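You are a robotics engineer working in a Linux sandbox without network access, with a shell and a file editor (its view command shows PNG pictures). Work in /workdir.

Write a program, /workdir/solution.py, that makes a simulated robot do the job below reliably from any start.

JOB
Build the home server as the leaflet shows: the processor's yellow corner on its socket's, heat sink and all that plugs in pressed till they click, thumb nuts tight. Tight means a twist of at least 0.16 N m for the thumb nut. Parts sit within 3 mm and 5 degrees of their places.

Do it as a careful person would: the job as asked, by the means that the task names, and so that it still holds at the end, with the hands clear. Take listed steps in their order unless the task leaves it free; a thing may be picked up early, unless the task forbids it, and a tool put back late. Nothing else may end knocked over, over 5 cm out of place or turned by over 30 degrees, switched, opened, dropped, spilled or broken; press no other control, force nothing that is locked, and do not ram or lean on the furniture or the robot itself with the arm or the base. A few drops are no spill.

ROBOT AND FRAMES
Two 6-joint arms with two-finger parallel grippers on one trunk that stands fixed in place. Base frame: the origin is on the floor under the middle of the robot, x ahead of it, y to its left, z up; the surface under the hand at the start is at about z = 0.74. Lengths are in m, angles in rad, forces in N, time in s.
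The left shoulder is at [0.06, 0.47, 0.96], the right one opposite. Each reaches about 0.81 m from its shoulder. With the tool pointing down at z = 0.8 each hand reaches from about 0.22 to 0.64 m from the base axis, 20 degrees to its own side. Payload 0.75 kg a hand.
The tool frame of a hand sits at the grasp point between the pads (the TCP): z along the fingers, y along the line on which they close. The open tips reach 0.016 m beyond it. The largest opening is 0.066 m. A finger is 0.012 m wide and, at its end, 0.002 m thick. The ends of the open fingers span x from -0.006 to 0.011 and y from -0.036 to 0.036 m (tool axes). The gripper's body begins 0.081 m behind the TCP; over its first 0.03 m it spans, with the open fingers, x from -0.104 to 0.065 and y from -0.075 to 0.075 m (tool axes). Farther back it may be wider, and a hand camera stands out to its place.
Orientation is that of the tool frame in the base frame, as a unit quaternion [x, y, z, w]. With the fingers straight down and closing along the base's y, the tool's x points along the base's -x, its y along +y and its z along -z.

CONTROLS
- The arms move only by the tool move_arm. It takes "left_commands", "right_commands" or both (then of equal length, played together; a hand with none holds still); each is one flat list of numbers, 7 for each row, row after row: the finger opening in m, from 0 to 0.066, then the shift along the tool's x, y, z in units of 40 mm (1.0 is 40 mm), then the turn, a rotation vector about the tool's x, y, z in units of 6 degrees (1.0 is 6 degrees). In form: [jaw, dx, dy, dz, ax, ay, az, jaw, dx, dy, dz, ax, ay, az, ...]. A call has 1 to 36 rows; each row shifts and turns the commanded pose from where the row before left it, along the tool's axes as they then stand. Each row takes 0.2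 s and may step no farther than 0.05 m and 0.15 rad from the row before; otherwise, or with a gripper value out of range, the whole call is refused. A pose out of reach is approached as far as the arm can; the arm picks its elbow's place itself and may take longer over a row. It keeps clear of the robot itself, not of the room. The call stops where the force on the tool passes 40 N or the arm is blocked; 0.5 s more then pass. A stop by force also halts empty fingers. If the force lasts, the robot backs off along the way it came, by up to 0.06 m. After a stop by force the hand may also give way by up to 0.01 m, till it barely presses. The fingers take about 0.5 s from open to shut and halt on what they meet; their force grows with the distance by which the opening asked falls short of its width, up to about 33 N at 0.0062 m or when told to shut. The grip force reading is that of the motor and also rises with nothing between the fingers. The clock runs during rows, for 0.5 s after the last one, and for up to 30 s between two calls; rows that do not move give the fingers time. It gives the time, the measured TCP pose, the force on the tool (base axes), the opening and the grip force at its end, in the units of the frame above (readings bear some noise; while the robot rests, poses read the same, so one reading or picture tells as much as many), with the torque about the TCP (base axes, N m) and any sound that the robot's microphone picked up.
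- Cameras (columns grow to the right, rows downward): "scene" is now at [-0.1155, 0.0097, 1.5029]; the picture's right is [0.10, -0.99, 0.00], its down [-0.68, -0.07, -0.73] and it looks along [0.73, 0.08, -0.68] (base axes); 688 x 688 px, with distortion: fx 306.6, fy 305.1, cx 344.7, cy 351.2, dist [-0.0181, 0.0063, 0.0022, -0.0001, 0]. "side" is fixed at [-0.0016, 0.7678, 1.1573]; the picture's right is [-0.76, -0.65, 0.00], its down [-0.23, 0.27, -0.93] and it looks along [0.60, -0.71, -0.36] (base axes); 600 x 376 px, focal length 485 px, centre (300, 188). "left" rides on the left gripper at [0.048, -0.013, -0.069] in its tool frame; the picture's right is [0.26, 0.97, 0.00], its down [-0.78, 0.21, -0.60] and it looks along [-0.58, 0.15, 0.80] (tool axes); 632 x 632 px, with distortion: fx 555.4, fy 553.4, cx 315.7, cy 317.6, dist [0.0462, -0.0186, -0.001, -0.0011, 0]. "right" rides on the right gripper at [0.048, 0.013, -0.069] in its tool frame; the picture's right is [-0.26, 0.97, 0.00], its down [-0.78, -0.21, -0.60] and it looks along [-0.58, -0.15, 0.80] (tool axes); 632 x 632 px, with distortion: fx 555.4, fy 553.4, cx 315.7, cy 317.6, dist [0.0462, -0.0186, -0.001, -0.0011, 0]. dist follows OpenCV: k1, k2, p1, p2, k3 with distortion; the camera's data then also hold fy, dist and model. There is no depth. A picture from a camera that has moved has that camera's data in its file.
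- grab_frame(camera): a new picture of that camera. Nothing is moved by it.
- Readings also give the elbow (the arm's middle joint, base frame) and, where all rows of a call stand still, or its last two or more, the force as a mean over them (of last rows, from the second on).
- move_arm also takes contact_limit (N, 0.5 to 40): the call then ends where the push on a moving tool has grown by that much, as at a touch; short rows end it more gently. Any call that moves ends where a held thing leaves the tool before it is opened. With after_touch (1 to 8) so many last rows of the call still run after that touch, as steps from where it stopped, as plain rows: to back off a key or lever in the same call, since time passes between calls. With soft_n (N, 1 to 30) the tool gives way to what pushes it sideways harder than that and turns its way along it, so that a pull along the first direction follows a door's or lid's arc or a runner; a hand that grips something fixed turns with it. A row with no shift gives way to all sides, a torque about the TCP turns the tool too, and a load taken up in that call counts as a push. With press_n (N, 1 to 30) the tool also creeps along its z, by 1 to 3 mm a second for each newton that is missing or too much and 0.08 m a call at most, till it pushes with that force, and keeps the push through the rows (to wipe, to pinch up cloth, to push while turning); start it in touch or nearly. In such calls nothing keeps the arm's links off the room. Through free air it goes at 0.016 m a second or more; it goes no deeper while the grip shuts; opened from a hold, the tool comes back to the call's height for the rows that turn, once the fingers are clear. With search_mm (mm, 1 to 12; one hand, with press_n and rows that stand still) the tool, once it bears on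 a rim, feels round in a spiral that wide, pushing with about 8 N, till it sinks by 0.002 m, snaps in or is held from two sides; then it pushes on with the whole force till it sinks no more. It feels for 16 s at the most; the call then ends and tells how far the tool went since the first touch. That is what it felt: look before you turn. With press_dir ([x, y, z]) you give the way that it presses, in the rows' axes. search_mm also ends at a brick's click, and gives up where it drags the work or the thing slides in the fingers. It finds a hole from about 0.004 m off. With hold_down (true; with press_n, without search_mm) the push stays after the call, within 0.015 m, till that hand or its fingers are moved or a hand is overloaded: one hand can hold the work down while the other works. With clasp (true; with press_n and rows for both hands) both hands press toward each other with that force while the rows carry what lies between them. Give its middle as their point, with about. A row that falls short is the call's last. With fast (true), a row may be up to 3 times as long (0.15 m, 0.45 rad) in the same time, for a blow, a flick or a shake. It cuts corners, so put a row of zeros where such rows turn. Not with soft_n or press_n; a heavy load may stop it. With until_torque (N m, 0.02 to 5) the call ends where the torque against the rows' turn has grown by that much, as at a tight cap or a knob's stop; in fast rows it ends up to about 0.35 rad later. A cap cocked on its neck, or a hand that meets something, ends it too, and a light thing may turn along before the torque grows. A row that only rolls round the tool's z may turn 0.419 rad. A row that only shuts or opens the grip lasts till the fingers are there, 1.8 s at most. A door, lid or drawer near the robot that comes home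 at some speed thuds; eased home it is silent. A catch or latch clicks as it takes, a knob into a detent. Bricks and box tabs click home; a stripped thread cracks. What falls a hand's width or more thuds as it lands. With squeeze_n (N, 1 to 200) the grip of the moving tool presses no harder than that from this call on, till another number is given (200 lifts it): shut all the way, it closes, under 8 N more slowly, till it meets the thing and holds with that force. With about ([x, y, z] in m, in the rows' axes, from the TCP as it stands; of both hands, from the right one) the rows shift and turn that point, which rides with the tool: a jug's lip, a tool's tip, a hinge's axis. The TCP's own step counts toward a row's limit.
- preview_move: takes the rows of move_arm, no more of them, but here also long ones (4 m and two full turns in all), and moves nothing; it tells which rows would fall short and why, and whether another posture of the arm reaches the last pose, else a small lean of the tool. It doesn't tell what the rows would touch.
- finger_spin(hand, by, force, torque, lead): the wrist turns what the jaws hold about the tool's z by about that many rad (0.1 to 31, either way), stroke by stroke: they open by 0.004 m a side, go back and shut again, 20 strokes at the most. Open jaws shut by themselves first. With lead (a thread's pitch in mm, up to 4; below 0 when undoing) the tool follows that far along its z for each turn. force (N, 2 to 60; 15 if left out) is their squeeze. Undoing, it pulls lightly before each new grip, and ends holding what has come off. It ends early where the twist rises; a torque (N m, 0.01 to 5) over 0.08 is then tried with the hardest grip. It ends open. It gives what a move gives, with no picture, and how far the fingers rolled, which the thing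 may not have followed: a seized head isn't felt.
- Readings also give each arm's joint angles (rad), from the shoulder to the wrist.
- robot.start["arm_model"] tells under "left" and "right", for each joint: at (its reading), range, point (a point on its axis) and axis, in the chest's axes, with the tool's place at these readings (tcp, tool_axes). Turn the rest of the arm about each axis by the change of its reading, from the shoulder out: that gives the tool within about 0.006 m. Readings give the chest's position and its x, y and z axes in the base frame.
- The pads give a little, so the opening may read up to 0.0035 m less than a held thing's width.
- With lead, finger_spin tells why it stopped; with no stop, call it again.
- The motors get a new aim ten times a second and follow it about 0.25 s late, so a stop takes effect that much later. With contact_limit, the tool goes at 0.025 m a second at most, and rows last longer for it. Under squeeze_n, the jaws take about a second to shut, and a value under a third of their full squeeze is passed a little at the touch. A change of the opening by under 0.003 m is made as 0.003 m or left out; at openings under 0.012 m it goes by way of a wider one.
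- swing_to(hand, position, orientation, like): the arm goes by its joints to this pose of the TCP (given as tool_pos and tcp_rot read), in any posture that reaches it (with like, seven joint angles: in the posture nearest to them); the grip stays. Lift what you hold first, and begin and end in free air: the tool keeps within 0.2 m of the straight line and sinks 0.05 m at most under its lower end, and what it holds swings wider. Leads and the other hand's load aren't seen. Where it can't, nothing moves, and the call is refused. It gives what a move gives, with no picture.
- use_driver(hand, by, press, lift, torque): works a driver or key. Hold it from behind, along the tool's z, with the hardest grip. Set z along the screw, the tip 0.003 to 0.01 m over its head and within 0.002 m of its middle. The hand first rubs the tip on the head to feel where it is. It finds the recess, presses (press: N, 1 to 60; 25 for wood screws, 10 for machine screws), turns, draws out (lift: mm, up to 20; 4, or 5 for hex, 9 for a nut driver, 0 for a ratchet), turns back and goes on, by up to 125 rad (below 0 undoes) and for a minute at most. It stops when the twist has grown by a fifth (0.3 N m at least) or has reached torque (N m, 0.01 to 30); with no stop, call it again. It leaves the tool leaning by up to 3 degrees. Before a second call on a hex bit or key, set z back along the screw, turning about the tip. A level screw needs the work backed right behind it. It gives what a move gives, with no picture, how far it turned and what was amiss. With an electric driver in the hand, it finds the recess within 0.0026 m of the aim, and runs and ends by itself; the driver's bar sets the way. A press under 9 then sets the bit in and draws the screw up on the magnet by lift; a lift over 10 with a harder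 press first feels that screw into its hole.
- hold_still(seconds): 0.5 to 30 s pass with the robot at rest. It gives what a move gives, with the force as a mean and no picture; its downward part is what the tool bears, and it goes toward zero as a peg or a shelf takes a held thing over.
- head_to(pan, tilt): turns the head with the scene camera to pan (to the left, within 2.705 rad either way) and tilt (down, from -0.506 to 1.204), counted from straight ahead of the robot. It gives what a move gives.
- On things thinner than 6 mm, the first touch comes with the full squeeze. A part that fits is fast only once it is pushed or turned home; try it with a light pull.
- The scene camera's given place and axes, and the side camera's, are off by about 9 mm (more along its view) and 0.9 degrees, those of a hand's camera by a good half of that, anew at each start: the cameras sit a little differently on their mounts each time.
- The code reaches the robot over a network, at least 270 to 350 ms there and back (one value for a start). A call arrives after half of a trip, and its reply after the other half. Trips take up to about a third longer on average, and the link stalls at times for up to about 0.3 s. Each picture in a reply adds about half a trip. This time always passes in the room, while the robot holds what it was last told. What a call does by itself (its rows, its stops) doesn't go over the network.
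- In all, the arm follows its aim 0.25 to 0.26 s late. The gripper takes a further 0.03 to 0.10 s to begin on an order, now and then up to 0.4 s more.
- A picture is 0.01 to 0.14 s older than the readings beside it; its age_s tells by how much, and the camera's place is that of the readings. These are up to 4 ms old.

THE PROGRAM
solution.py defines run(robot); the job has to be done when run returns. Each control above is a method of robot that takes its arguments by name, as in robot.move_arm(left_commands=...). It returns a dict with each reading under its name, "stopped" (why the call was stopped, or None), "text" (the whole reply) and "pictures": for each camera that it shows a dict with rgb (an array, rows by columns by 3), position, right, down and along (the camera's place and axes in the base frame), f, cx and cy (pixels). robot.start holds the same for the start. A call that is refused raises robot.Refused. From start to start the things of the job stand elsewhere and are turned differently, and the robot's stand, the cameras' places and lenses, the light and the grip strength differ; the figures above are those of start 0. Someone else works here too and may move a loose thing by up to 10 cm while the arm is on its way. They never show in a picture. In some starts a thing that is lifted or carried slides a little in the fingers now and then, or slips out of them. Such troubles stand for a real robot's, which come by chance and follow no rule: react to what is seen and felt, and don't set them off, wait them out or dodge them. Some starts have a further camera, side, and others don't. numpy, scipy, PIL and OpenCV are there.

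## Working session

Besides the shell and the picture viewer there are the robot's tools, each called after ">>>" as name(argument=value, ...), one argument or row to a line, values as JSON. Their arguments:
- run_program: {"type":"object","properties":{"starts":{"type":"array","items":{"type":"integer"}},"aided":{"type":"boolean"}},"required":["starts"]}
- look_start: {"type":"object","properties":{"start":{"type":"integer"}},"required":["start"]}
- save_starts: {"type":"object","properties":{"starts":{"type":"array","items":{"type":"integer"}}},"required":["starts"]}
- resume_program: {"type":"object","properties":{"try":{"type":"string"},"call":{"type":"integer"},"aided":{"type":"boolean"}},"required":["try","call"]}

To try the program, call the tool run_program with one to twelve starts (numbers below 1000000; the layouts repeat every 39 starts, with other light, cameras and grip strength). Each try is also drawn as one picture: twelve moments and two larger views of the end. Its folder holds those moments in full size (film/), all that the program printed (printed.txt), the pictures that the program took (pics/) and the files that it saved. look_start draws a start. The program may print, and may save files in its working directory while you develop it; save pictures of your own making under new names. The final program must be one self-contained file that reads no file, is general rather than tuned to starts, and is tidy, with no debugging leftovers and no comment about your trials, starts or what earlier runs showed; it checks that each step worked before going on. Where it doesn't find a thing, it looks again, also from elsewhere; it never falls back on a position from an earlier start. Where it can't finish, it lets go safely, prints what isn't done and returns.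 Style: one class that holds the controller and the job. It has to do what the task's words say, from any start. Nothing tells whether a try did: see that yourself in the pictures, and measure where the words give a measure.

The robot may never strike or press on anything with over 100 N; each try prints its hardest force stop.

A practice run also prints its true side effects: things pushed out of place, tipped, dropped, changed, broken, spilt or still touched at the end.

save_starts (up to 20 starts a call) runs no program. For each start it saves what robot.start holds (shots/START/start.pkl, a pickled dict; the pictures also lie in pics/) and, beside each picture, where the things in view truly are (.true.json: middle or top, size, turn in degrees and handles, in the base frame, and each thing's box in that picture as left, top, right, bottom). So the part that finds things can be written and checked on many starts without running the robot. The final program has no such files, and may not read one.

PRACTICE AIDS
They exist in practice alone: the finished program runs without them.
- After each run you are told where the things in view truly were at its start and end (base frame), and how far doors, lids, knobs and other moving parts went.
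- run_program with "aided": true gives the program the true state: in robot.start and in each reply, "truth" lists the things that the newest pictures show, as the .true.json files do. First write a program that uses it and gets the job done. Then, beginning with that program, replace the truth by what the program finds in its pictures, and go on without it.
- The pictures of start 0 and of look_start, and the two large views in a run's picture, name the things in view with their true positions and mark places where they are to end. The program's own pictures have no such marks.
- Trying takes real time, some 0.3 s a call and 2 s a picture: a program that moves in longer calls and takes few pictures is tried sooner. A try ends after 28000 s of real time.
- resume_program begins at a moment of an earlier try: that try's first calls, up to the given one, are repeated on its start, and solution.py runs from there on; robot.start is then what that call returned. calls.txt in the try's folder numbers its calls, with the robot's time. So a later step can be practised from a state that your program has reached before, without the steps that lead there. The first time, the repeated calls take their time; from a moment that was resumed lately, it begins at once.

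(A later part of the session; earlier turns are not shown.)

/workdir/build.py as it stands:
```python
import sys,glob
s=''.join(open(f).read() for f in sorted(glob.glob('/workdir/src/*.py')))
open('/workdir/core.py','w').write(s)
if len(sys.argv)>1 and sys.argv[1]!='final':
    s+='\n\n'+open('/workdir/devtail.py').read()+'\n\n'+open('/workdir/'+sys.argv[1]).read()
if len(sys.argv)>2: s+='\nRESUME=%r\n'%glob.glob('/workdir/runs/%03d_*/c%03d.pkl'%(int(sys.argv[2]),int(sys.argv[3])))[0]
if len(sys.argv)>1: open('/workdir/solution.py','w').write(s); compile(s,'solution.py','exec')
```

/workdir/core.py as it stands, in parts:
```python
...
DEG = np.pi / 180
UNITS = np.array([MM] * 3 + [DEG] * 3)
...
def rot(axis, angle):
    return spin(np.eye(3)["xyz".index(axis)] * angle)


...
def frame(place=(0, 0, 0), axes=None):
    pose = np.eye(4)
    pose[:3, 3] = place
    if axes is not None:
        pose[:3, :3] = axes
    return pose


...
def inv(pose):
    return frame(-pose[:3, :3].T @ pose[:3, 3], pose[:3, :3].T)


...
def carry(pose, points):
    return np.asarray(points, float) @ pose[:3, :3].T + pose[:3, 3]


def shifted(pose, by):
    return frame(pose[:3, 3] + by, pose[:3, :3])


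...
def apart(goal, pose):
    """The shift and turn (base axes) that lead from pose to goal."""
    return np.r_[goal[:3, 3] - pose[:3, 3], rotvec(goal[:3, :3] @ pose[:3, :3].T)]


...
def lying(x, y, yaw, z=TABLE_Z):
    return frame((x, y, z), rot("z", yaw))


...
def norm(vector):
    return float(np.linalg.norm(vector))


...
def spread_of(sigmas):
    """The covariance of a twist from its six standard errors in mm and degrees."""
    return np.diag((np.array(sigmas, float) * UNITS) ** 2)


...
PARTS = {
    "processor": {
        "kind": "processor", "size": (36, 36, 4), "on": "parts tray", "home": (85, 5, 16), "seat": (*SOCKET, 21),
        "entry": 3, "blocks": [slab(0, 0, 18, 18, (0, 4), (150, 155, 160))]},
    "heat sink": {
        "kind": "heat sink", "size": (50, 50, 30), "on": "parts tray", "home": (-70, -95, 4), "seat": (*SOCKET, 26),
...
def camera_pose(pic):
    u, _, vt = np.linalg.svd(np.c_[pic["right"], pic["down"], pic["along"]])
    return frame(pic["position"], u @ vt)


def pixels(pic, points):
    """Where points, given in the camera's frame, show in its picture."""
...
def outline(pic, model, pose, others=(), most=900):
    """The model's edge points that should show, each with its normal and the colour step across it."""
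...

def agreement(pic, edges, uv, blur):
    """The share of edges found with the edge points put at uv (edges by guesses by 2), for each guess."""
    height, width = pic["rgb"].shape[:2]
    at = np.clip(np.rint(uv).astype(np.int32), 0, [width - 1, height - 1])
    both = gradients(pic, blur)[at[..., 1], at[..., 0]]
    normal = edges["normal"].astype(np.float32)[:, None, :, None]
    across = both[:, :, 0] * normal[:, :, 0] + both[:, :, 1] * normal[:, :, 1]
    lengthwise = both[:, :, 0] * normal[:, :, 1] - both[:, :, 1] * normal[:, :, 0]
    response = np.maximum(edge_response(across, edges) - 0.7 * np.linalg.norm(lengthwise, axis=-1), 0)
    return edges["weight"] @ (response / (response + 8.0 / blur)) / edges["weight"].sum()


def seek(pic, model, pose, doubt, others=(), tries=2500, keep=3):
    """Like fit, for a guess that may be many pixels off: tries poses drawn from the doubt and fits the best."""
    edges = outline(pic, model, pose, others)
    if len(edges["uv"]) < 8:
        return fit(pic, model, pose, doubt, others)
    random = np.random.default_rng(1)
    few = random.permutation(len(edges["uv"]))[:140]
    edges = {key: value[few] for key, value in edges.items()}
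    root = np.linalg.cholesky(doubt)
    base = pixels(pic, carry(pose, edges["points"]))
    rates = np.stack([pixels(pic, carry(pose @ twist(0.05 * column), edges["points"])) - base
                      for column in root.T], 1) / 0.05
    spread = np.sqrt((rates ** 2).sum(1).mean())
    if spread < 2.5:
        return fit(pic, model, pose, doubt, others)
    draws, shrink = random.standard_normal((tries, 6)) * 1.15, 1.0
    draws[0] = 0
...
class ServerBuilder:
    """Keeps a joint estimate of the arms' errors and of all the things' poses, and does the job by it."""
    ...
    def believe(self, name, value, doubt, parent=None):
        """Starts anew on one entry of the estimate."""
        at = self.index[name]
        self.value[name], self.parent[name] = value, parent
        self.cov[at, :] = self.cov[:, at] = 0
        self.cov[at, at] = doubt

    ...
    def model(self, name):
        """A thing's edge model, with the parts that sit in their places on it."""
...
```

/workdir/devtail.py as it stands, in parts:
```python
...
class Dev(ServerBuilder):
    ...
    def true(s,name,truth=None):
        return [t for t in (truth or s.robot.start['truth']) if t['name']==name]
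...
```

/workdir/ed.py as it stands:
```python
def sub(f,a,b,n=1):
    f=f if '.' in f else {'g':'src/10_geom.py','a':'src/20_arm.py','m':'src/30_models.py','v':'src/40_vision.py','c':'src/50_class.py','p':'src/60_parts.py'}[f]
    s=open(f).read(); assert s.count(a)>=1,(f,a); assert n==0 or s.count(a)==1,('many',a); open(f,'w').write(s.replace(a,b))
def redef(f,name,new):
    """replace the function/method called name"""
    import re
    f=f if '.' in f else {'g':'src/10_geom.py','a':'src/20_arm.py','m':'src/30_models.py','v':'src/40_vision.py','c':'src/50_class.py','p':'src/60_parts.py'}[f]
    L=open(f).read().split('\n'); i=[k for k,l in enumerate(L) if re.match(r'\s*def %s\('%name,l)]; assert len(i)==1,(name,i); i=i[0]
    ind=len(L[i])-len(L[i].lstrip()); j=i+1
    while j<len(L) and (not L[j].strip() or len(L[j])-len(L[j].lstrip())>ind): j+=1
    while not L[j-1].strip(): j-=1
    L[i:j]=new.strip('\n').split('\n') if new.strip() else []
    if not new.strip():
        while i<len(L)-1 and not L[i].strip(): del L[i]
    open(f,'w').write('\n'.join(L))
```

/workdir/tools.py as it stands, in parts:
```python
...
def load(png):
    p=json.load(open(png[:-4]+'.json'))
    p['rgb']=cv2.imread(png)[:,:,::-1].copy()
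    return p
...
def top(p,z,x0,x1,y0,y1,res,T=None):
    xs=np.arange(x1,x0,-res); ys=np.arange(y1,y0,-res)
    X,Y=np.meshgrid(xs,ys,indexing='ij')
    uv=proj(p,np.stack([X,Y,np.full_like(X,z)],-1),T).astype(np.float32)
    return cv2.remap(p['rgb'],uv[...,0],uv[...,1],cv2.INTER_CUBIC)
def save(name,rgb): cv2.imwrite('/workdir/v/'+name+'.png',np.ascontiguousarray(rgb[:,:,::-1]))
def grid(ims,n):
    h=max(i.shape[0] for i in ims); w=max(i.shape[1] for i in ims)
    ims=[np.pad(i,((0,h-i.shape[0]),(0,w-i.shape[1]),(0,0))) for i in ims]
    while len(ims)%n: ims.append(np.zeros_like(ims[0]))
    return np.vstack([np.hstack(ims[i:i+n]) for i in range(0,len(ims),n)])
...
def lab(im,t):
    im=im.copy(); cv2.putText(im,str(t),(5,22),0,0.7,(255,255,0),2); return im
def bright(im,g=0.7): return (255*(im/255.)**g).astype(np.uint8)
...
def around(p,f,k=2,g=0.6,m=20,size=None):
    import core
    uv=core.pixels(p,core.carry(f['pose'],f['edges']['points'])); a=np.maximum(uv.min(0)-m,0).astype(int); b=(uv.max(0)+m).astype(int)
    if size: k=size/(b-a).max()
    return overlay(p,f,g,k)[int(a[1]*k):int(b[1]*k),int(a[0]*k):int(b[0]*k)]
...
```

```bash
cd /workdir && head -16 runs/025_start35/printed.txt; python3 - <<'EOF'
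import pickle
L=pickle.load(open('/workdir/runs/025_start35/log.pkl','rb'))
for k,a,r in L[:30]:
    if k=='move_arm': print(r['left_moment'],r['left_force'],r['left_joint angles'])
print(L[10][2]['text'])
EOF
```

```text
[260 t539 r1] shut q6 2.901 lag 0.002 Mz -0.05 gap 23.2 32.6 [-0.3 -0.4 19.5]
[261 t541 r3] to q6 2.014 lag -0.014 Mz 0.17 gap 22.9 32.9 [-1.8 -0.5 19.2]
[262 t542 r4] fwd q6 1.908 lag -0.008 Mz 0.12 gap 23.0 32.9 [-1.9 -0.5 19.1]
[263 t543 r5] fwd q6 1.815 lag -0.015 Mz 0.22 gap 22.9 32.5 [-2.1 -0.5 19.1]
[264 t544 r6] fwd q6 1.717 lag -0.017 Mz 0.33 gap 22.9 32.6 [-2.3 -0.5 19.1]
[265 t545 r7] fwd q6 1.693 lag -0.023 Mz 0.32 gap 22.8 32.9 [-2.5 -0.5 19.3]
[266 t546 r9] fwd q6 1.656 lag -0.016 Mz 0.4 gap 22.8 33.3 [-2.6 -0.4 19.2]
[267 t547 r10] fwd q6 1.630 lag -0.020 Mz 0.39 gap 22.8 33.3 [-2.5 -0.4 19.1]
[268 t548 r11] fwd q6 1.592 lag -0.012 Mz 0.31 gap 22.8 33.2 [-2.5 -0.3 19.1]
[269 t550 r12] fwd q6 1.501 lag -0.021 Mz 0.37 gap 22.8 33.2 [-2.6 -0.3 19.0]
[270 t551 r13] fwd q6 1.464 lag -0.014 Mz 0.39 gap 22.8 33.0 [-2.6 -0.2 19.0]
[271 t552 r14] fwd q6 1.370 lag -0.020 Mz 0.49 gap 22.9 32.9 [-2.7 -0.1 18.9]
[272 t553 r15] fwd q6 1.342 lag -0.022 Mz 0.48 gap 22.9 32.4 [-2.7 -0.0 18.9]
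[273 t554 r16] fwd q6 1.307 lag -0.017 Mz 0.48 gap 22.9 33.0 [-2.7 -0.0 18.8]
[274 t555 r17] fwd q6 1.283 lag -0.023 Mz 0.49 gap 23.0 32.8 [-2.8  0.0 18.8]
[275 t556 r18] fwd q6 1.250 lag -0.020 Mz 0.48 gap 23.0 32.7 [-3.2  0.0 18.7]
[-0.26, -0.03, -0.05] [-3.4, 4.3, 0.2] [0.951, 0.485, 0.0, 1.454, 0.051, 1.236, 2.901]
[-0.07, -0.24, 0.17] [-2.6, 3.1, 3.1] [0.953, 0.485, 0.0, 1.454, 0.054, 1.241, 2.014]
[-0.03, -0.25, 0.12] [-4.0, 4.1, 3.1] [0.953, 0.487, 0.0, 1.454, 0.054, 1.243, 1.908]
[0.08, -0.02, 0.22] [0.0, -1.0, 7.0] [0.955, 0.487, 0.0, 1.454, 0.054, 1.243, 1.815]
[-0.1, -0.06, 0.33] [-0.2, -1.9, 5.2] [0.955, 0.487, 0.0, 1.454, 0.054, 1.243, 1.717]
[-0.23, -0.06, 0.32] [-3.2, 2.8, 4.3] [0.955, 0.487, 0.0, 1.454, 0.052, 1.243, 1.693]
[-0.24, -0.05, 0.4] [-4.8, 4.2, 3.1] [0.955, 0.487, 0.0, 1.454, 0.056, 1.244, 1.656]
[-0.15, -0.05, 0.39] [-5.2, 5.5, 2.3] [0.955, 0.487, 0.0, 1.454, 0.054, 1.244, 1.63]
[0.15, 0.03, 0.31] [-0.1, -2.5, 5.9] [0.955, 0.487, 0.0, 1.454, 0.054, 1.244, 1.592]
[-0.16, -0.08, 0.37] [-2.8, 2.6, 5.9] [0.955, 0.487, 0.0, 1.454, 0.054, 1.244, 1.501]
[0.14, 0.03, 0.39] [-0.3, -2.7, 6.3] [0.955, 0.487, 0.0, 1.454, 0.054, 1.244, 1.464]
[-0.16, -0.1, 0.49] [-2.5, 0.6, 5.7] [0.955, 0.487, 0.0, 1.454, 0.054, 1.244, 1.37]
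[0.15, -0.02, 0.48] [-0.6, -1.8, 6.9] [0.955, 0.487, 0.0, 1.454, 0.054, 1.244, 1.342]
[0.0, -0.08, 0.48] [-0.6, -1.1, 6.9] [0.955, 0.487, 0.0, 1.454, 0.054, 1.244, 1.307]
[-0.04, -0.18, 0.49] [-3.3, 2.5, 6.4] [0.955, 0.487, 0.0, 1.456, 0.056, 1.244, 1.283]
[-0.05, -0.19, 0.48] [-0.6, -0.9, 7.0] [0.955, 0.487, 0.0, 1.456, 0.056, 1.244, 1.25]
[-0.04, -0.21, 0.53] [-1.9, -0.9, 5.9] [0.955, 0.487, 0.0, 1.456, 0.058, 1.246, 1.22]
[-0.07, -0.22, 0.54] [-0.9, -1.0, 5.5] [0.955, 0.487, 0.0, 1.456, 0.058, 1.246, 1.19]
[-0.04, -0.2, 0.44] [-4.2, 1.6, 6.2] [0.955, 0.487, 0.0, 1.456, 0.059, 1.246, 1.157]
[-0.07, -0.19, 0.34] [-4.3, 1.6, 6.0] [0.955, 0.487, 0.0, 1.456, 0.059, 1.248, 1.126]
[-0.1, -0.15, 0.22] [-5.7, 5.3, 3.9] [0.955, 0.487, 0.0, 1.456, 0.061, 1.25, 1.093]
[-0.18, -0.05, 0.4] [-3.4, 2.5, 7.9] [0.958, 0.487, 0.0, 1.456, 0.058, 1.255, 0.998]
[-0.3, -0.04, 0.36] [-7.4, 6.4, 5.3] [0.958, 0.487, 0.0, 1.456, 0.056, 1.257, 0.967]
[-0.06, -0.19, 0.35] [-1.8, -0.5, 8.8] [0.958, 0.485, 0.0, 1.457, 0.058, 1.257, 0.937]
[-0.12, -0.2, 0.43] [-4.7, 2.0, 8.5] [0.958, 0.485, 0.0, 1.457, 0.058, 1.257, 0.906]
[-0.19, -0.22, 0.42] [-3.8, 2.4, 9.0] [0.958, 0.485, 0.0, 1.457, 0.058, 1.258, 0.874]
[-0.24, 0.03, 0.51] [-7.7, 9.3, 5.1] [0.958, 0.485, 0.0, 1.457, 0.058, 1.262, 0.78]
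[-0.2, -0.04, 0.18] [-10.3, 9.2, 5.8] [0.958, 0.485, 0.0, 1.457, 0.058, 1.262, 0.738]
[-0.01, -0.02, 0.37] [-5.2, 3.8, 10.5] [0.958, 0.485, 0.0, 1.457, 0.058, 1.265, 0.646]
[-0.16, -0.11, 0.45] [-6.5, 7.3, 8.2] [0.96, 0.485, 0.0, 1.459, 0.054, 1.265, 0.618]
t: 550.8
left_tool_pos: [0.3199, 0.0854, 0.8897]
left_tcp_rot: [-0.261, 0.965, 0.011, -0.031]
left_force: [-0.3, -2.7, 6.3]
left_moment: [0.14, 0.03, 0.39]
left_finger_gap: 0.0228
left_grip_force: 33.0
left_joint angles: [0.955, 0.487, 0.0, 1.454, 0.054, 1.244, 1.464]
left_elbow: [0.172, 0.3129, 1.1969]
right_tool_pos: [0.3463, -0.0884, 0.9934]
right_tcp_rot: [0.715, -0.612, -0.264, -0.212]
right_force: [-0.2, 0.1, -0.9]
right_moment: [0.04, -0.04, -0.02]
right_finger_gap: 0.0205
right_grip_force: 0.1
right_joint angles: [0.691, 0.199, 0.0, 1.693, 0.719, 1.005, -1.356]
right_elbow: [0.1509, -0.3951, 1.2419]
left joints allow a turn about the tool's z of: [4.363, -1.571]
chest position: [-0.0002, 0.0, 0.96]
chest axes: [[1.0, 0.0, 0.0001], [0.0, 1.0, -0.0001], [-0.0001, 0.0001, 1.0]]
head pan, tilt: [-0.066, 0.794]
```

```bash
cd /workdir && python3 - <<'EOF'
from tools import *
ims=[]
for s in range(39):
    p=load(f'shots/{s}/pics/000_scene.png')
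    ims.append(lab(bright(top(p,0.74,0.15,0.85,-0.7,0.65,0.0036),0.8),s))
save('a',grid(ims[:20],5)); save('b',grid(ims[20:],5))
EOF
```

```text
(no output)
```

View /workdir/v/a.png

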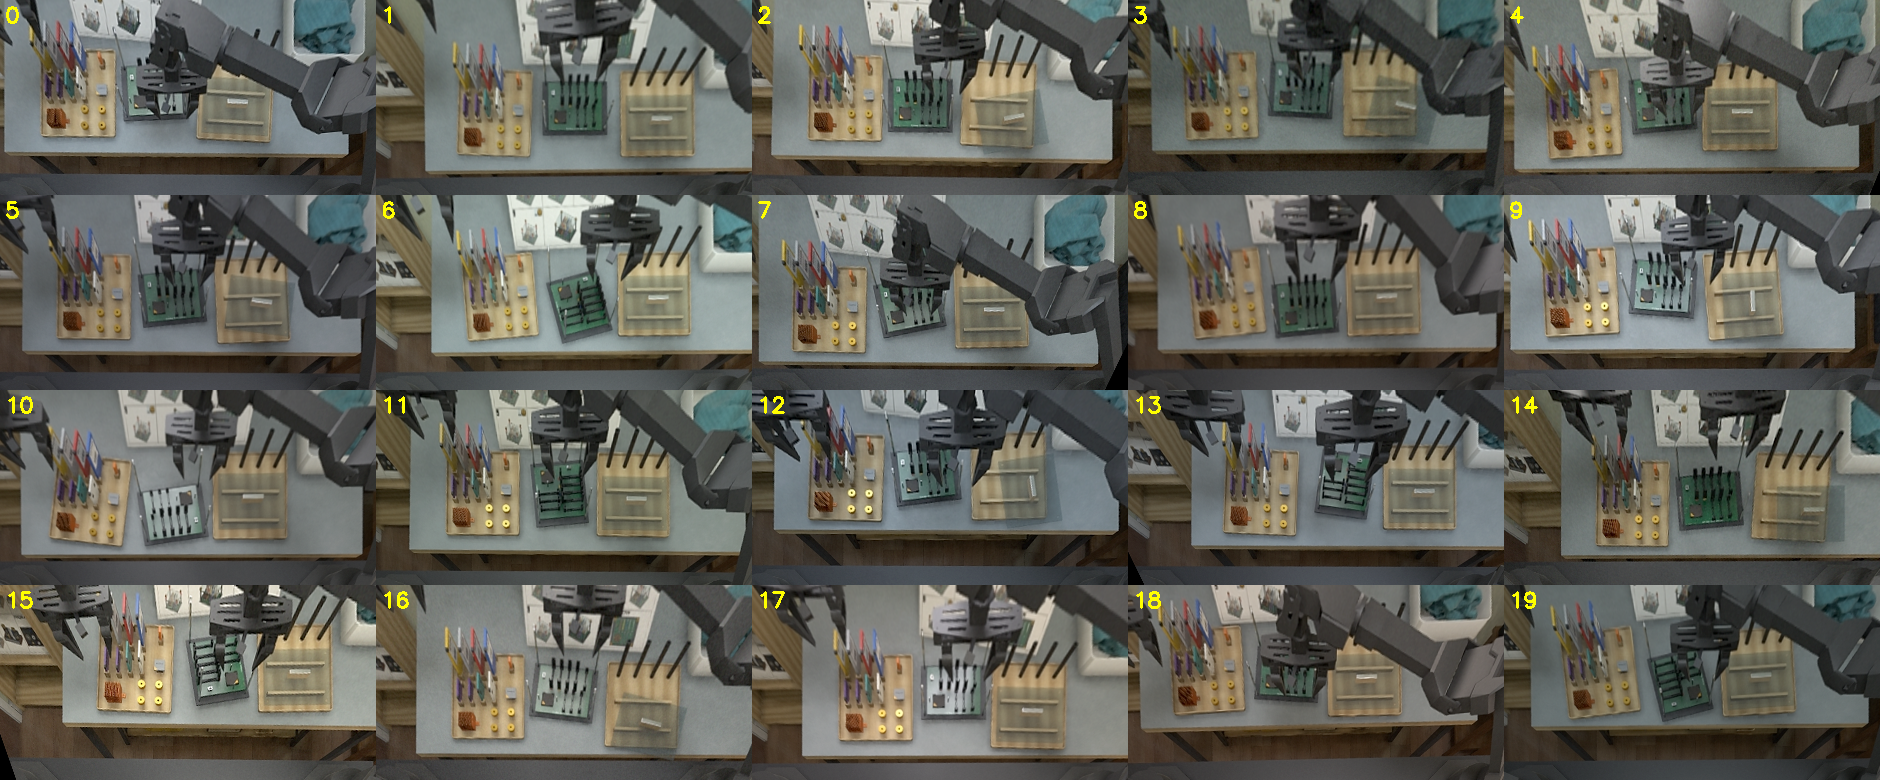

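View /workdir/v/b.png

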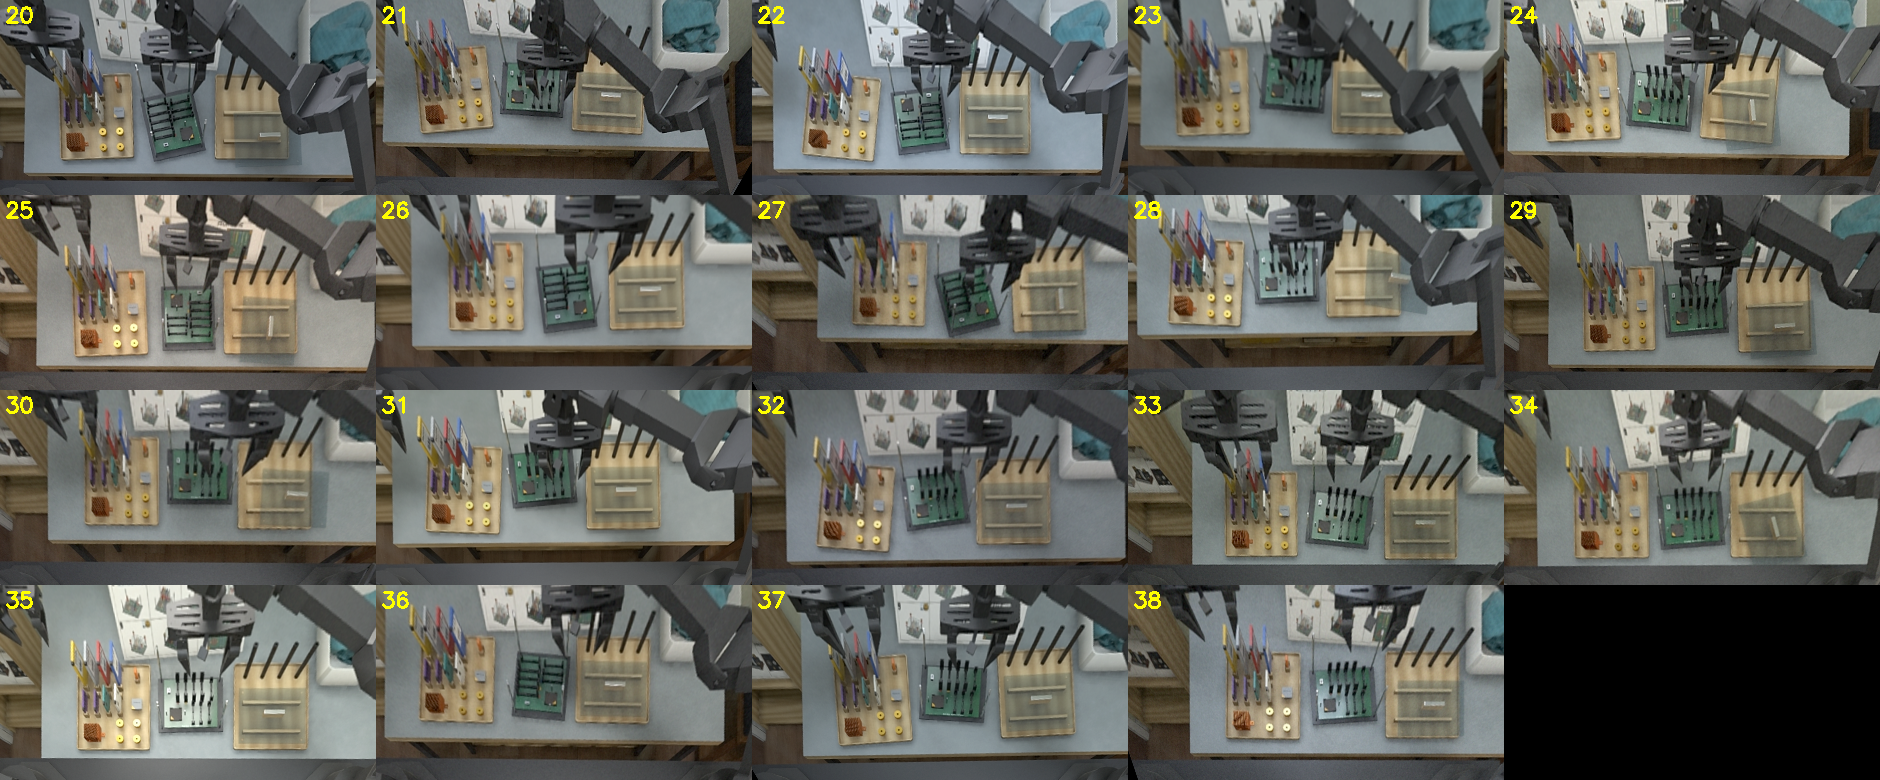

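```bash
cd /workdir && cat >> src/40_vision.py <<'EOF'


def scan(pic, model, camera, around, radius, period=2 * np.pi, keep=4):
    """The likeliest poses of a thing that stands within radius of the pose around, turned any way."""
    size = norm(model["high"].max(0)[:2] - model["low"].min(0)[:2]) / 2
    scale = pic["f"] / norm(carry(camera, around[:3, 3]))
    blur = float(round(max(size * scale / 20, radius * scale / 40, 2.5), 1))
    step = 1.4 * blur / scale
    ticks = np.arange(-int(radius / step), int(radius / step) + 1) * step
    shifts = np.array([(x, y, 0) for x in ticks for y in ticks if np.hypot(x, y) <= radius]) @ around[:3, :3].T
    options = []
    for yaw in np.linspace(0, period, int(period * size / step / 1.3) + 1, endpoint=False):
        pose = around @ frame(axes=rot("z", yaw))
        edges = sample(outline(pic, model, camera @ pose, most=150), 130)
        if len(edges["uv"]) >= 8:
            seen = carry(camera @ pose, edges["points"])[:, None] + shifts @ camera[:3, :3].T
            score = agreement(pic, edges, pixels(pic, seen.astype(np.float32)), blur)
            options += [(score[k], shifted(pose, shifts[k])) for k in np.argsort(-score)[:3]]
    best = []
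    for _, pose in sorted(options, key=lambda option: -option[0]):
        if len(best) < keep and all(norm(apart(pose, rival) * [1, 1, 1, 0, 0, size]) > 4 * step for rival in best):
            best.append(pose)
    return best, step
EOF
python3 - <<'EOF'
from ed import *
sub('v','''    random = np.random.default_rng(1)
    few = random.permutation(len(edges["uv"]))[:140]
    edges = {key: value[few] for key, value in edges.items()}
''','''    random, edges = np.random.default_rng(1), sample(edges, 140)
''')
sub('v','''def agreement(''','''def sample(edges, count):
    few = np.random.default_rng(1).permutation(len(edges["uv"]))[:count]
    return {key: value[few] for key, value in edges.items()}


def agreement(''')
EOF
python3 build.py; cat > h1.py <<'EOF'
from tools import *
import core,time,sys
from core import *
np.set_printoptions(suppress=True,precision=1)
class R: pass
def builder(s):
    r=R(); r.start=pickle.load(open(f'shots/{s}/start.pkl','rb')); d=ServerBuilder(r)
    T=[]
    for f in glob.glob(f'shots/{s}/pics/*.true.json'):
        j=json.load(open(f)); T+= j if isinstance(j,list) else j['things']
    return d,r.start,T
if __name__=='__main__':
  for s in range(int(sys.argv[1]),39,2):
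    d,st,T=builder(s); pic=dict(st['pictures']['scene']); pic['camera']='scene camera'
    d.believe("scene camera", camera_pose(pic), spread_of((7, 7, 12, 0.8, 0.8, 0.8)))
    g=lambda n:[t for t in T if t['name']==n][0]
    for n,p in PARTS.items():
        d.parent[n]=p['on']
        if n!='clear cover': d.nested.add(n)
    c=g('server chassis'); tru={'chassis':lying(*c['centre'][:2],c['yaw']*DEG)}
    c=g('processor'); tru['parts tray']=lying(*c['centre'][:2],c['yaw']*DEG)@frame((-0.085,-0.005,0))
    cam=inv(camera_pose(pic)); out=[]
    for name,y in (('parts tray',0.27),('chassis',0),('cover tray',-0.3)):
        t=time.time(); best,step=scan(pic,d.model(name),cam,lying(0.47,y,0),0.2)
        fits=[seek(pic,d.model(name),cam@p,spread_of((6,6,3,.5,.5,3)),tries=500,keep=1) for p in best]
        k=int(np.argmax([f['share'] for f in fits])); P=inv(cam)@fits[k]['pose']
        e=apart(P,tru.get(name,lying(0,0,-np.pi/2)))/UNITS
        out.append('%s k%d %s %s t%.0f'%(name[:5],k,np.round([f['share'] for f in fits],2).tolist(),e[[0,1,5]].round().astype(int),time.time()-t))
    print(s,' | '.join(out),flush=True)
EOF
(OMP_NUM_THREADS=1 python3 h1.py 0 > /tmp/a.txt & OMP_NUM_THREADS=1 python3 h1.py 1 > /tmp/b.txt; wait); cat /tmp/a.txt /tmp/b.txt | sort -n
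```

```text
0 parts k0 [0.63, 0.13, 0.11, 0.14] [5 6 0] t5 | chass k2 [0.22, 0.2, 0.24, 0.14] [ 14  69 -91] t4 | cover k2 [0.19, 0.15, 0.36, 0.22] [ 486 -192   -3] t2
1 parts k0 [0.56, 0.15, 0.17, 0.15] [-5  4  0] t4 | chass k1 [0.24, 0.25, 0.24, 0.23] [ 179   22 -170] t3 | cover k0 [0.78, 0.48, 0.38, 0.52] [ 433 -355    0] t2
2 parts k0 [0.65, 0.22, 0.19, 0.13] [-7  4 -1] t3 | chass k0 [0.79, 0.22, 0.25, 0.25] [-9  5  0] t3 | cover k0 [0.65, 0.35, 0.35, 0.31] [ 469 -232   -3] t3
3 parts k0 [0.58, 0.11, 0.13, 0.17] [16 -4  0] t3 | chass k2 [0.24, 0.25, 0.69, 0.22] [20 -1 -1] t3 | cover k0 [0.48, 0.17, 0.25, 0.23] [ 506 -252    0] t2
4 parts k0 [0.62, 0.13, 0.19, 0.18] [ -3 -10   0] t3 | chass k0 [0.53, 0.23, 0.27, 0.22] [ 0 -8  0] t4 | cover k3 [0.2, 0.19, 0.22, 0.22] [ 597 -233  148] t2
5 parts k0 [0.57, 0.16, 0.11, 0.12] [-6 -3 -1] t3 | chass k0 [0.66, 0.4, 0.26, 0.31] [-6 -3  0] t4 | cover k1 [0.4, 0.58, 0.3, 0.3] [ 466 -252    2] t2
6 parts k0 [0.64, 0.13, 0.14, 0.13] [ 0 -7  0] t3 | chass k0 [0.71, 0.23, 0.22, 0.25] [ 2 -6  0] t4 | cover k1 [0.72, 0.72, 0.28, 0.24] [ 496 -349    1] t2
7 parts k0 [0.66, 0.18, 0.19, 0.18] [5 3 0] t3 | chass k1 [0.31, 0.51, 0.18, 0.26] [ 5  4 -1] t4 | cover k0 [0.45, 0.22, 0.28, 0.16] [ 446 -206    1] t2
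8 parts k0 [0.64, 0.21, 0.15, 0.16] [  3 -20   1] t3 | chass k0 [0.82, 0.36, 0.2, 0.42] [  5 -18   0] t3 | cover k1 [0.29, 0.68, 0.35, 0.28] [ 491 -262    2] t2
9 parts k0 [0.67, 0.23, 0.21, 0.15] [-2  2  0] t3 | chass k0 [0.81, 0.51, 0.36, 0.37] [-1  1  1] t3 | cover k0 [0.67, 0.65, 0.3, 0.3] [ 480 -203    4] t2
10 parts k0 [0.61, 0.15, 0.15, 0.15] [13  2  0] t3 | chass k0 [0.85, 0.45, 0.4, 0.41] [15  2  0] t4 | cover k3 [0.42, 0.63, 0.35, 0.63] [ 460 -243    0] t2
11 parts k0 [0.6, 0.2, 0.18, 0.16] [-21   8   0] t3 | chass k0 [0.61, 0.29, 0.31, 0.19] [-21  11   0] t4 | cover k0 [0.65, 0.3, 0.3, 0.31] [ 471 -273   -1] t2
12 parts k0 [0.54, 0.2, 0.2, 0.16] [-1 -4  0] t3 | chass k0 [0.61, 0.39, 0.18, 0.23] [ 0 -4  0] t3 | cover k1 [0.29, 0.42, 0.25, 0.28] [ 530 -270    2] t2
13 parts k1 [0.12, 0.57, 0.14, 0.15] [-4  3  0] t3 | chass k1 [0.32, 0.65, 0.19, 0.15] [-1  4  1] t3 | cover k0 [0.78, 0.47, 0.23, 0.49] [ 497 -395    0] t2
14 parts k0 [0.56, 0.17, 0.13, 0.13] [ 13 -22   0] t3 | chass k1 [0.25, 0.71, 0.18, 0.21] [ 14 -20  -1] t3 | cover k0 [0.75, 0.37, 0.36, 0.46] [ 454 -374   -4] t2
15 parts k0 [0.57, 0.17, 0.19, 0.16] [ 6 -1  0] t3 | chass k1 [0.29, 0.63, 0.63, 0.25] [ 3 -2 -1] t4 | cover k0 [0.66, 0.3, 0.33, 0.25] [ 538 -401    1] t3
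16 parts k0 [0.63, 0.17, 0.16, 0.2] [ 2 -9  0] t4 | chass k0 [0.87, 0.35, 0.4, 0.43] [ 1 -7  0] t4 | cover k2 [0.78, 0.51, 0.78, 0.37] [ 413 -305   -2] t2
17 parts k0 [0.57, 0.12, 0.2, 0.15] [-11  -3   0] t3 | chass k0 [0.77, 0.42, 0.25, 0.44] [-7 -3  0] t3 | cover k2 [0.72, 0.43, 0.73, 0.43] [ 406 -337   -1] t2
18 parts k0 [0.57, 0.15, 0.17, 0.19] [-2 -3  1] t3 | chass k1 [0.17, 0.27, 0.17, 0.23] [ 6 56  1] t4 | cover k1 [0.18, 0.21, 0.19, 0.17] [ 479 -223   68] t3
19 parts k0 [0.57, 0.15, 0.11, 0.09] [  2 -10   1] t3 | chass k0 [0.53, 0.2, 0.26, 0.26] [ 5 -8  0] t4 | cover k0 [0.23, 0.16, 0.18, 0.2] [ 457 -235   94] t2
20 parts k0 [0.53, 0.18, 0.14, 0.16] [-19  -8   0] t3 | chass k0 [0.71, 0.21, 0.18, 0.23] [-18  -6   0] t4 | cover k1 [0.24, 0.48, 0.3, 0.26] [ 425 -252    0] t2
21 parts k0 [0.65, 0.16, 0.21, 0.19] [-8  6  0] t3 | chass k2 [0.23, 0.22, 0.53, 0.2] [-10   9   0] t4 | cover k2 [0.43, 0.22, 0.44, 0.17] [ 528 -190   -3] t2
22 parts k0 [0.66, 0.16, 0.18, 0.19] [-1 10  0] t2 | chass k0 [0.8, 0.26, 0.23, 0.28] [ 4 14  0] t3 | cover k2 [0.42, 0.32, 0.69, 0.43] [ 453 -226    0] t2
23 parts k1 [0.12, 0.54, 0.17, 0.16] [ 30 -17  -1] t3 | chass k2 [0.17, 0.24, 0.28, 0.16] [37  9 91] t2 | cover k0 [0.5, 0.48, 0.36, 0.24] [ 513 -212   -2] t2
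24 parts k0 [0.62, 0.19, 0.15, 0.21] [6 7 0] t3 | chass k0 [0.8, 0.35, 0.39, 0.32] [5 8 0] t3 | cover k0 [0.52, 0.39, 0.28, 0.28] [ 488 -194   -5] t2
25 parts k0 [0.62, 0.21, 0.19, 0.18] [-9 -3  0] t3 | chass k0 [0.78, 0.32, 0.18, 0.24] [-7 -2  0] t4 | cover k0 [0.75, 0.3, 0.44, 0.49] [ 425 -282    0] t2
26 parts k0 [0.58, 0.15, 0.11, 0.13] [12 -6  0] t3 | chass k1 [0.66, 0.67, 0.21, 0.2] [13 -8  1] t4 | cover k0 [0.7, 0.3, 0.31, 0.27] [ 509 -312    1] t2
27 parts k0 [0.49, 0.16, 0.11, 0.14] [-8 -4  0] t3 | chass k3 [0.25, 0.22, 0.21, 0.51] [-10  -3  -1] t3 | cover k0 [0.52, 0.22, 0.22, 0.18] [ 505 -411    2] t2
28 parts k0 [0.66, 0.16, 0.15, 0.2] [7 2 0] t3 | chass k0 [0.72, 0.24, 0.33, 0.2] [9 3 0] t4 | cover k3 [0.18, 0.27, 0.2, 0.49] [ 559 -194    1] t2
29 parts k0 [0.62, 0.15, 0.18, 0.11] [  0 -20   0] t4 | chass k0 [0.66, 0.17, 0.22, 0.21] [ -2 -16  -1] t4 | cover k0 [0.61, 0.28, 0.2, 0.21] [ 436 -319    1] t3
30 parts k0 [0.53, 0.18, 0.11, 0.1] [15  4  0] t3 | chass k0 [0.3, 0.26, 0.24, 0.21] [  29    8 -175] t3 | cover k0 [0.6, 0.35, 0.28, 0.3] [ 493 -330    0] t2
31 parts k0 [0.65, 0.15, 0.2, 0.16] [ 2 16  1] t3 | chass k0 [0.61, 0.26, 0.28, 0.2] [ 7 17  0] t4 | cover k1 [0.38, 0.56, 0.26, 0.26] [ 492 -232    1] t2
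32 parts k0 [0.57, 0.17, 0.18, 0.16] [-9  9  0] t3 | chass k1 [0.23, 0.73, 0.2, 0.3] [-3 11  0] t3 | cover k0 [0.6, 0.41, 0.36, 0.53] [ 442 -284    1] t2
33 parts k0 [0.58, 0.17, 0.19, 0.25] [5 4 0] t3 | chass k0 [0.84, 0.35, 0.25, 0.43] [5 6 0] t3 | cover k0 [0.8, 0.57, 0.51, 0.51] [ 390 -400    0] t2
34 parts k0 [0.62, 0.18, 0.17, 0.18] [-4  4  1] t3 | chass k0 [0.79, 0.16, 0.24, 0.42] [-1  4  1] t3 | cover k0 [0.74, 0.46, 0.28, 0.29] [ 395 -290    0] t2
35 parts k0 [0.63, 0.16, 0.18, 0.2] [  9 -16  -1] t3 | chass k0 [0.85, 0.47, 0.32, 0.19] [  9 -15  -1] t4 | cover k0 [0.77, 0.52, 0.51, 0.39] [ 403 -317    0] t2
36 parts k0 [0.62, 0.13, 0.19, 0.11] [ 4 -5 -1] t3 | chass k0 [0.67, 0.27, 0.29, 0.19] [ 1 -4  0] t3 | cover k1 [0.7, 0.7, 0.35, 0.3] [ 501 -198   -1] t2
37 parts k3 [0.11, 0.15, 0.12, 0.56] [-9 -5  1] t3 | chass k0 [0.76, 0.35, 0.35, 0.19] [-1 -4  0] t4 | cover k0 [0.78, 0.51, 0.49, 0.38] [ 449 -362    3] t2
38 parts k0 [0.64, 0.2, 0.18, 0.18] [-3  2  0] t3 | chass k0 [0.84, 0.41, 0.45, 0.42] [0 3 0] t3 | cover k0 [0.81, 0.52, 0.81, 0.27] [ 443 -400    0] t2
```

```bash
cd /workdir && python3 - <<'EOF'
from ed import *
redef('v','scan','''
def scan(pic, model, camera, around, radius, period=2 * np.pi, keep=4):
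    """The likeliest poses of a thing that stands within radius of the pose around, turned any way."""
    size = norm(model["high"].max(0)[:2] - model["low"].min(0)[:2]) / 2
    scale = pic["f"] / norm(carry(camera, around[:3, 3]))
    blur = round(max(size * scale / 20, radius * scale / 40, 2.5), 1)
    step = 1.4 * blur / scale
    poses = [around @ frame(axes=rot("z", yaw))
             for yaw in np.linspace(0, period, int(period * size / step / 1.3) + 1, endpoint=False)]
    for level, count, most in ((1, int(radius / step), 8 * keep), (2, 3, keep)):
        shifts = np.array([(x, y, 0) for x, y in itertools.product(range(-count, count + 1), repeat=2)
                           if np.hypot(x, y) <= count]) @ around[:3, :3].T * step / level
        options = []
        for pose in poses:
            edges = sample(outline(pic, model, camera @ pose, most=150 * level), 130 * level)
            if len(edges["uv"]) >= 8:
                seen = carry(camera @ pose, edges["points"])[:, None] + shifts @ camera[:3, :3].T
                score = agreement(pic, edges, pixels(pic, seen.astype(np.float32)), blur / level)
                options += [(score[k], shifted(pose, shifts[k])) for k in np.argsort(-score)[:5]]
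        best = []
        for _, pose in sorted(options, key=lambda option: -option[0]):
            if len(best) < most and all(norm(apart(pose, rival) * [1, 1, 1, 0, 0, size]) > 2 * step for rival in best):
                best.append(pose)
        poses = [pose @ frame(axes=rot("z", k * 0.6 * step / size)) for pose in best for k in (-1, 0, 1)]
    return best, step
''')
EOF
python3 build.py; (OMP_NUM_THREADS=1 python3 h1.py 0 > /tmp/a.txt & OMP_NUM_THREADS=1 python3 h1.py 1 > /tmp/b.txt; wait); cat /tmp/a.txt /tmp/b.txt | sort -n | sed 's/, 0\.[0-9]*, 0\.[0-9]*\]/]/g'
```

```text
0 parts k0 [0.62, 0.61] [6 6 0] t4 | chass k2 [0.26, 0.22] [ -13  -74 -178] t4 | cover k0 [0.36, 0.26] [ 486 -191   -3] t3
1 parts k1 [0.56, 0.56] [-6  4  0] t4 | chass k0 [0.75, 0.44] [-3  5  0] t4 | cover k0 [0.78, 0.54] [ 433 -355    0] t2
2 parts k1 [0.65, 0.66] [-9  3 -1] t4 | chass k0 [0.79, 0.43] [-9  5  0] t4 | cover k0 [0.65, 0.65] [ 469 -232   -3] t3
3 parts k1 [0.58, 0.59] [15 -5  0] t4 | chass k1 [0.69, 0.69] [21 -1 -1] t3 | cover k0 [0.48, 0.33] [ 505 -251    0] t2
4 parts k0 [0.61, 0.2] [ -3 -10   0] t4 | chass k0 [0.53, 0.27] [ 0 -8  0] t4 | cover k0 [0.29, 0.2] [ 454 -134    1] t3
5 parts k0 [0.57, 0.57] [-7 -4 -1] t4 | chass k0 [0.66, 0.42] [-6 -3  0] t4 | cover k0 [0.58, 0.4] [ 466 -252    2] t2
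6 parts k3 [0.64, 0.28] [-1 -7  0] t4 | chass k0 [0.71, 0.45] [ 2 -6  0] t4 | cover k0 [0.73, 0.73] [ 497 -350    1] t3
7 parts k0 [0.66, 0.25] [5 4 0] t4 | chass k0 [0.51, 0.3] [ 5  4 -1] t4 | cover k0 [0.45, 0.31] [ 445 -205    1] t3
8 parts k0 [0.64, 0.64] [  2 -21   1] t4 | chass k0 [0.81, 0.48] [  6 -18   0] t4 | cover k0 [0.68, 0.46] [ 491 -262    2] t2
9 parts k0 [0.67, 0.23] [-1  3  0] t4 | chass k0 [0.81, 0.5] [-1  1  1] t4 | cover k0 [0.67, 0.67] [ 480 -203    4] t3
10 parts k0 [0.62, 0.62] [13  2  0] t4 | chass k0 [0.85, 0.53] [15  2  0] t4 | cover k0 [0.63, 0.38] [ 459 -243    0] t2
11 parts k1 [0.6, 0.6] [-22   7   0] t3 | chass k0 [0.61, 0.61] [-20  11   0] t4 | cover k0 [0.65, 0.44] [ 470 -272   -1] t2
12 parts k0 [0.55, 0.29] [-1 -3  0] t4 | chass k1 [0.61, 0.62] [-2 -4  0] t4 | cover k0 [0.44, 0.33] [ 529 -266    1] t2
13 parts k0 [0.57, 0.57] [-3  3  0] t4 | chass k1 [0.65, 0.65] [-1  4  1] t4 | cover k0 [0.78, 0.51] [ 497 -395    0] t2
14 parts k1 [0.56, 0.57] [ 12 -22   0] t4 | chass k0 [0.71, 0.34] [ 14 -20  -1] t3 | cover k1 [0.75, 0.75] [ 454 -374   -4] t2
15 parts k2 [0.57, 0.55] [ 5 -1  0] t4 | chass k2 [0.43, 0.63] [ 3 -2 -1] t4 | cover k0 [0.66, 0.66] [ 538 -401    1] t2
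16 parts k0 [0.64, 0.63] [ 3 -8  0] t4 | chass k2 [0.87, 0.55] [ 0 -7  0] t4 | cover k3 [0.78, 0.49] [ 413 -305   -2] t2
17 parts k1 [0.57, 0.57] [-12  -4   0] t4 | chass k1 [0.77, 0.77] [-8 -3  0] t4 | cover k0 [0.72, 0.52] [ 407 -337   -2] t2
18 parts k0 [0.57, 0.19] [-2 -3  1] t4 | chass k0 [0.41, 0.31] [4 0 1] t4 | cover k0 [0.38, 0.21] [ 524 -195    1] t3
19 parts k0 [0.57, 0.28] [  2 -10   1] t4 | chass k0 [0.53, 0.23] [ 5 -8  0] t4 | cover k2 [0.27, 0.24] [ 529 -256    3] t2
20 parts k0 [0.53, 0.15] [-19  -8   0] t4 | chass k0 [0.71, 0.45] [-18  -6   0] t4 | cover k0 [0.48, 0.35] [ 424 -252    0] t2
21 parts k0 [0.65, 0.21] [-8  6  0] t4 | chass k3 [0.53, 0.33] [-10   9   0] t4 | cover k0 [0.44, 0.43] [ 529 -190   -3] t2
22 parts k0 [0.66, 0.23] [-2  9  0] t4 | chass k0 [0.8, 0.39] [ 4 14  0] t4 | cover k0 [0.69, 0.44] [ 453 -226    0] t3
23 parts k0 [0.55, 0.55] [ 28 -18  -1] t4 | chass k1 [0.27, 0.52] [ 22 -18   0] t3 | cover k3 [0.38, 0.36] [ 512 -213   -1] t2
24 parts k0 [0.61, 0.61] [6 8 0] t4 | chass k0 [0.8, 0.51] [5 8 0] t4 | cover k3 [0.52, 0.39] [ 487 -194   -5] t3
25 parts k0 [0.63, 0.23] [-10  -3   0] t4 | chass k0 [0.78, 0.51] [-8 -2  0] t4 | cover k2 [0.75, 0.49] [ 426 -282    0] t2
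26 parts k0 [0.58, 0.25] [11 -6  0] t3 | chass k1 [0.66, 0.66] [13 -8  1] t4 | cover k0 [0.69, 0.49] [ 510 -312    1] t2
27 parts k0 [0.49, 0.48] [-9 -4  0] t3 | chass k2 [0.51, 0.25] [-9 -3 -1] t4 | cover k0 [0.52, 0.31] [ 505 -410    2] t2
28 parts k0 [0.66, 0.22] [7 2 0] t4 | chass k1 [0.72, 0.72] [10  3  0] t4 | cover k0 [0.49, 0.31] [ 558 -193    1] t2
29 parts k1 [0.62, 0.62] [  2 -19   0] t4 | chass k0 [0.66, 0.41] [ -2 -16  -1] t4 | cover k3 [0.61, 0.41] [ 437 -319    1] t3
30 parts k0 [0.53, 0.52] [15  4  0] t3 | chass k0 [0.64, 0.33] [14  3  0] t3 | cover k2 [0.6, 0.6] [ 494 -331    0] t2
31 parts k0 [0.65, 0.65] [ 2 16  1] t4 | chass k0 [0.62, 0.27] [ 7 17  0] t4 | cover k0 [0.56, 0.37] [ 491 -232    1] t2
32 parts k0 [0.57, 0.3] [-8  9  0] t4 | chass k0 [0.73, 0.73] [-3 11  0] t3 | cover k0 [0.6, 0.5] [ 442 -284    1] t2
33 parts k0 [0.58, 0.29] [3 3 0] t3 | chass k0 [0.84, 0.45] [6 6 0] t3 | cover k3 [0.8, 0.57] [ 390 -400    0] t2
34 parts k1 [0.62, 0.63] [-5  3  0] t3 | chass k0 [0.79, 0.79] [-1  4  1] t3 | cover k0 [0.74, 0.46] [ 394 -290    0] t2
35 parts k2 [0.62, 0.2] [  8 -17   0] t3 | chass k1 [0.85, 0.86] [  8 -15  -1] t4 | cover k3 [0.77, 0.5] [ 403 -316    0] t2
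36 parts k0 [0.62, 0.61] [ 4 -5 -1] t3 | chass k0 [0.67, 0.37] [ 1 -4  0] t3 | cover k2 [0.7, 0.46] [ 500 -198   -1] t2
37 parts k2 [0.55, 0.56] [-9 -5  1] t4 | chass k0 [0.76, 0.48] [-2 -4  0] t4 | cover k0 [0.78, 0.49] [ 449 -362    3] t2
38 parts k0 [0.64, 0.64] [-3  2  0] t4 | chass k0 [0.84, 0.48] [0 4 0] t4 | cover k1 [0.81, 0.81] [ 443 -400    0] t2
```

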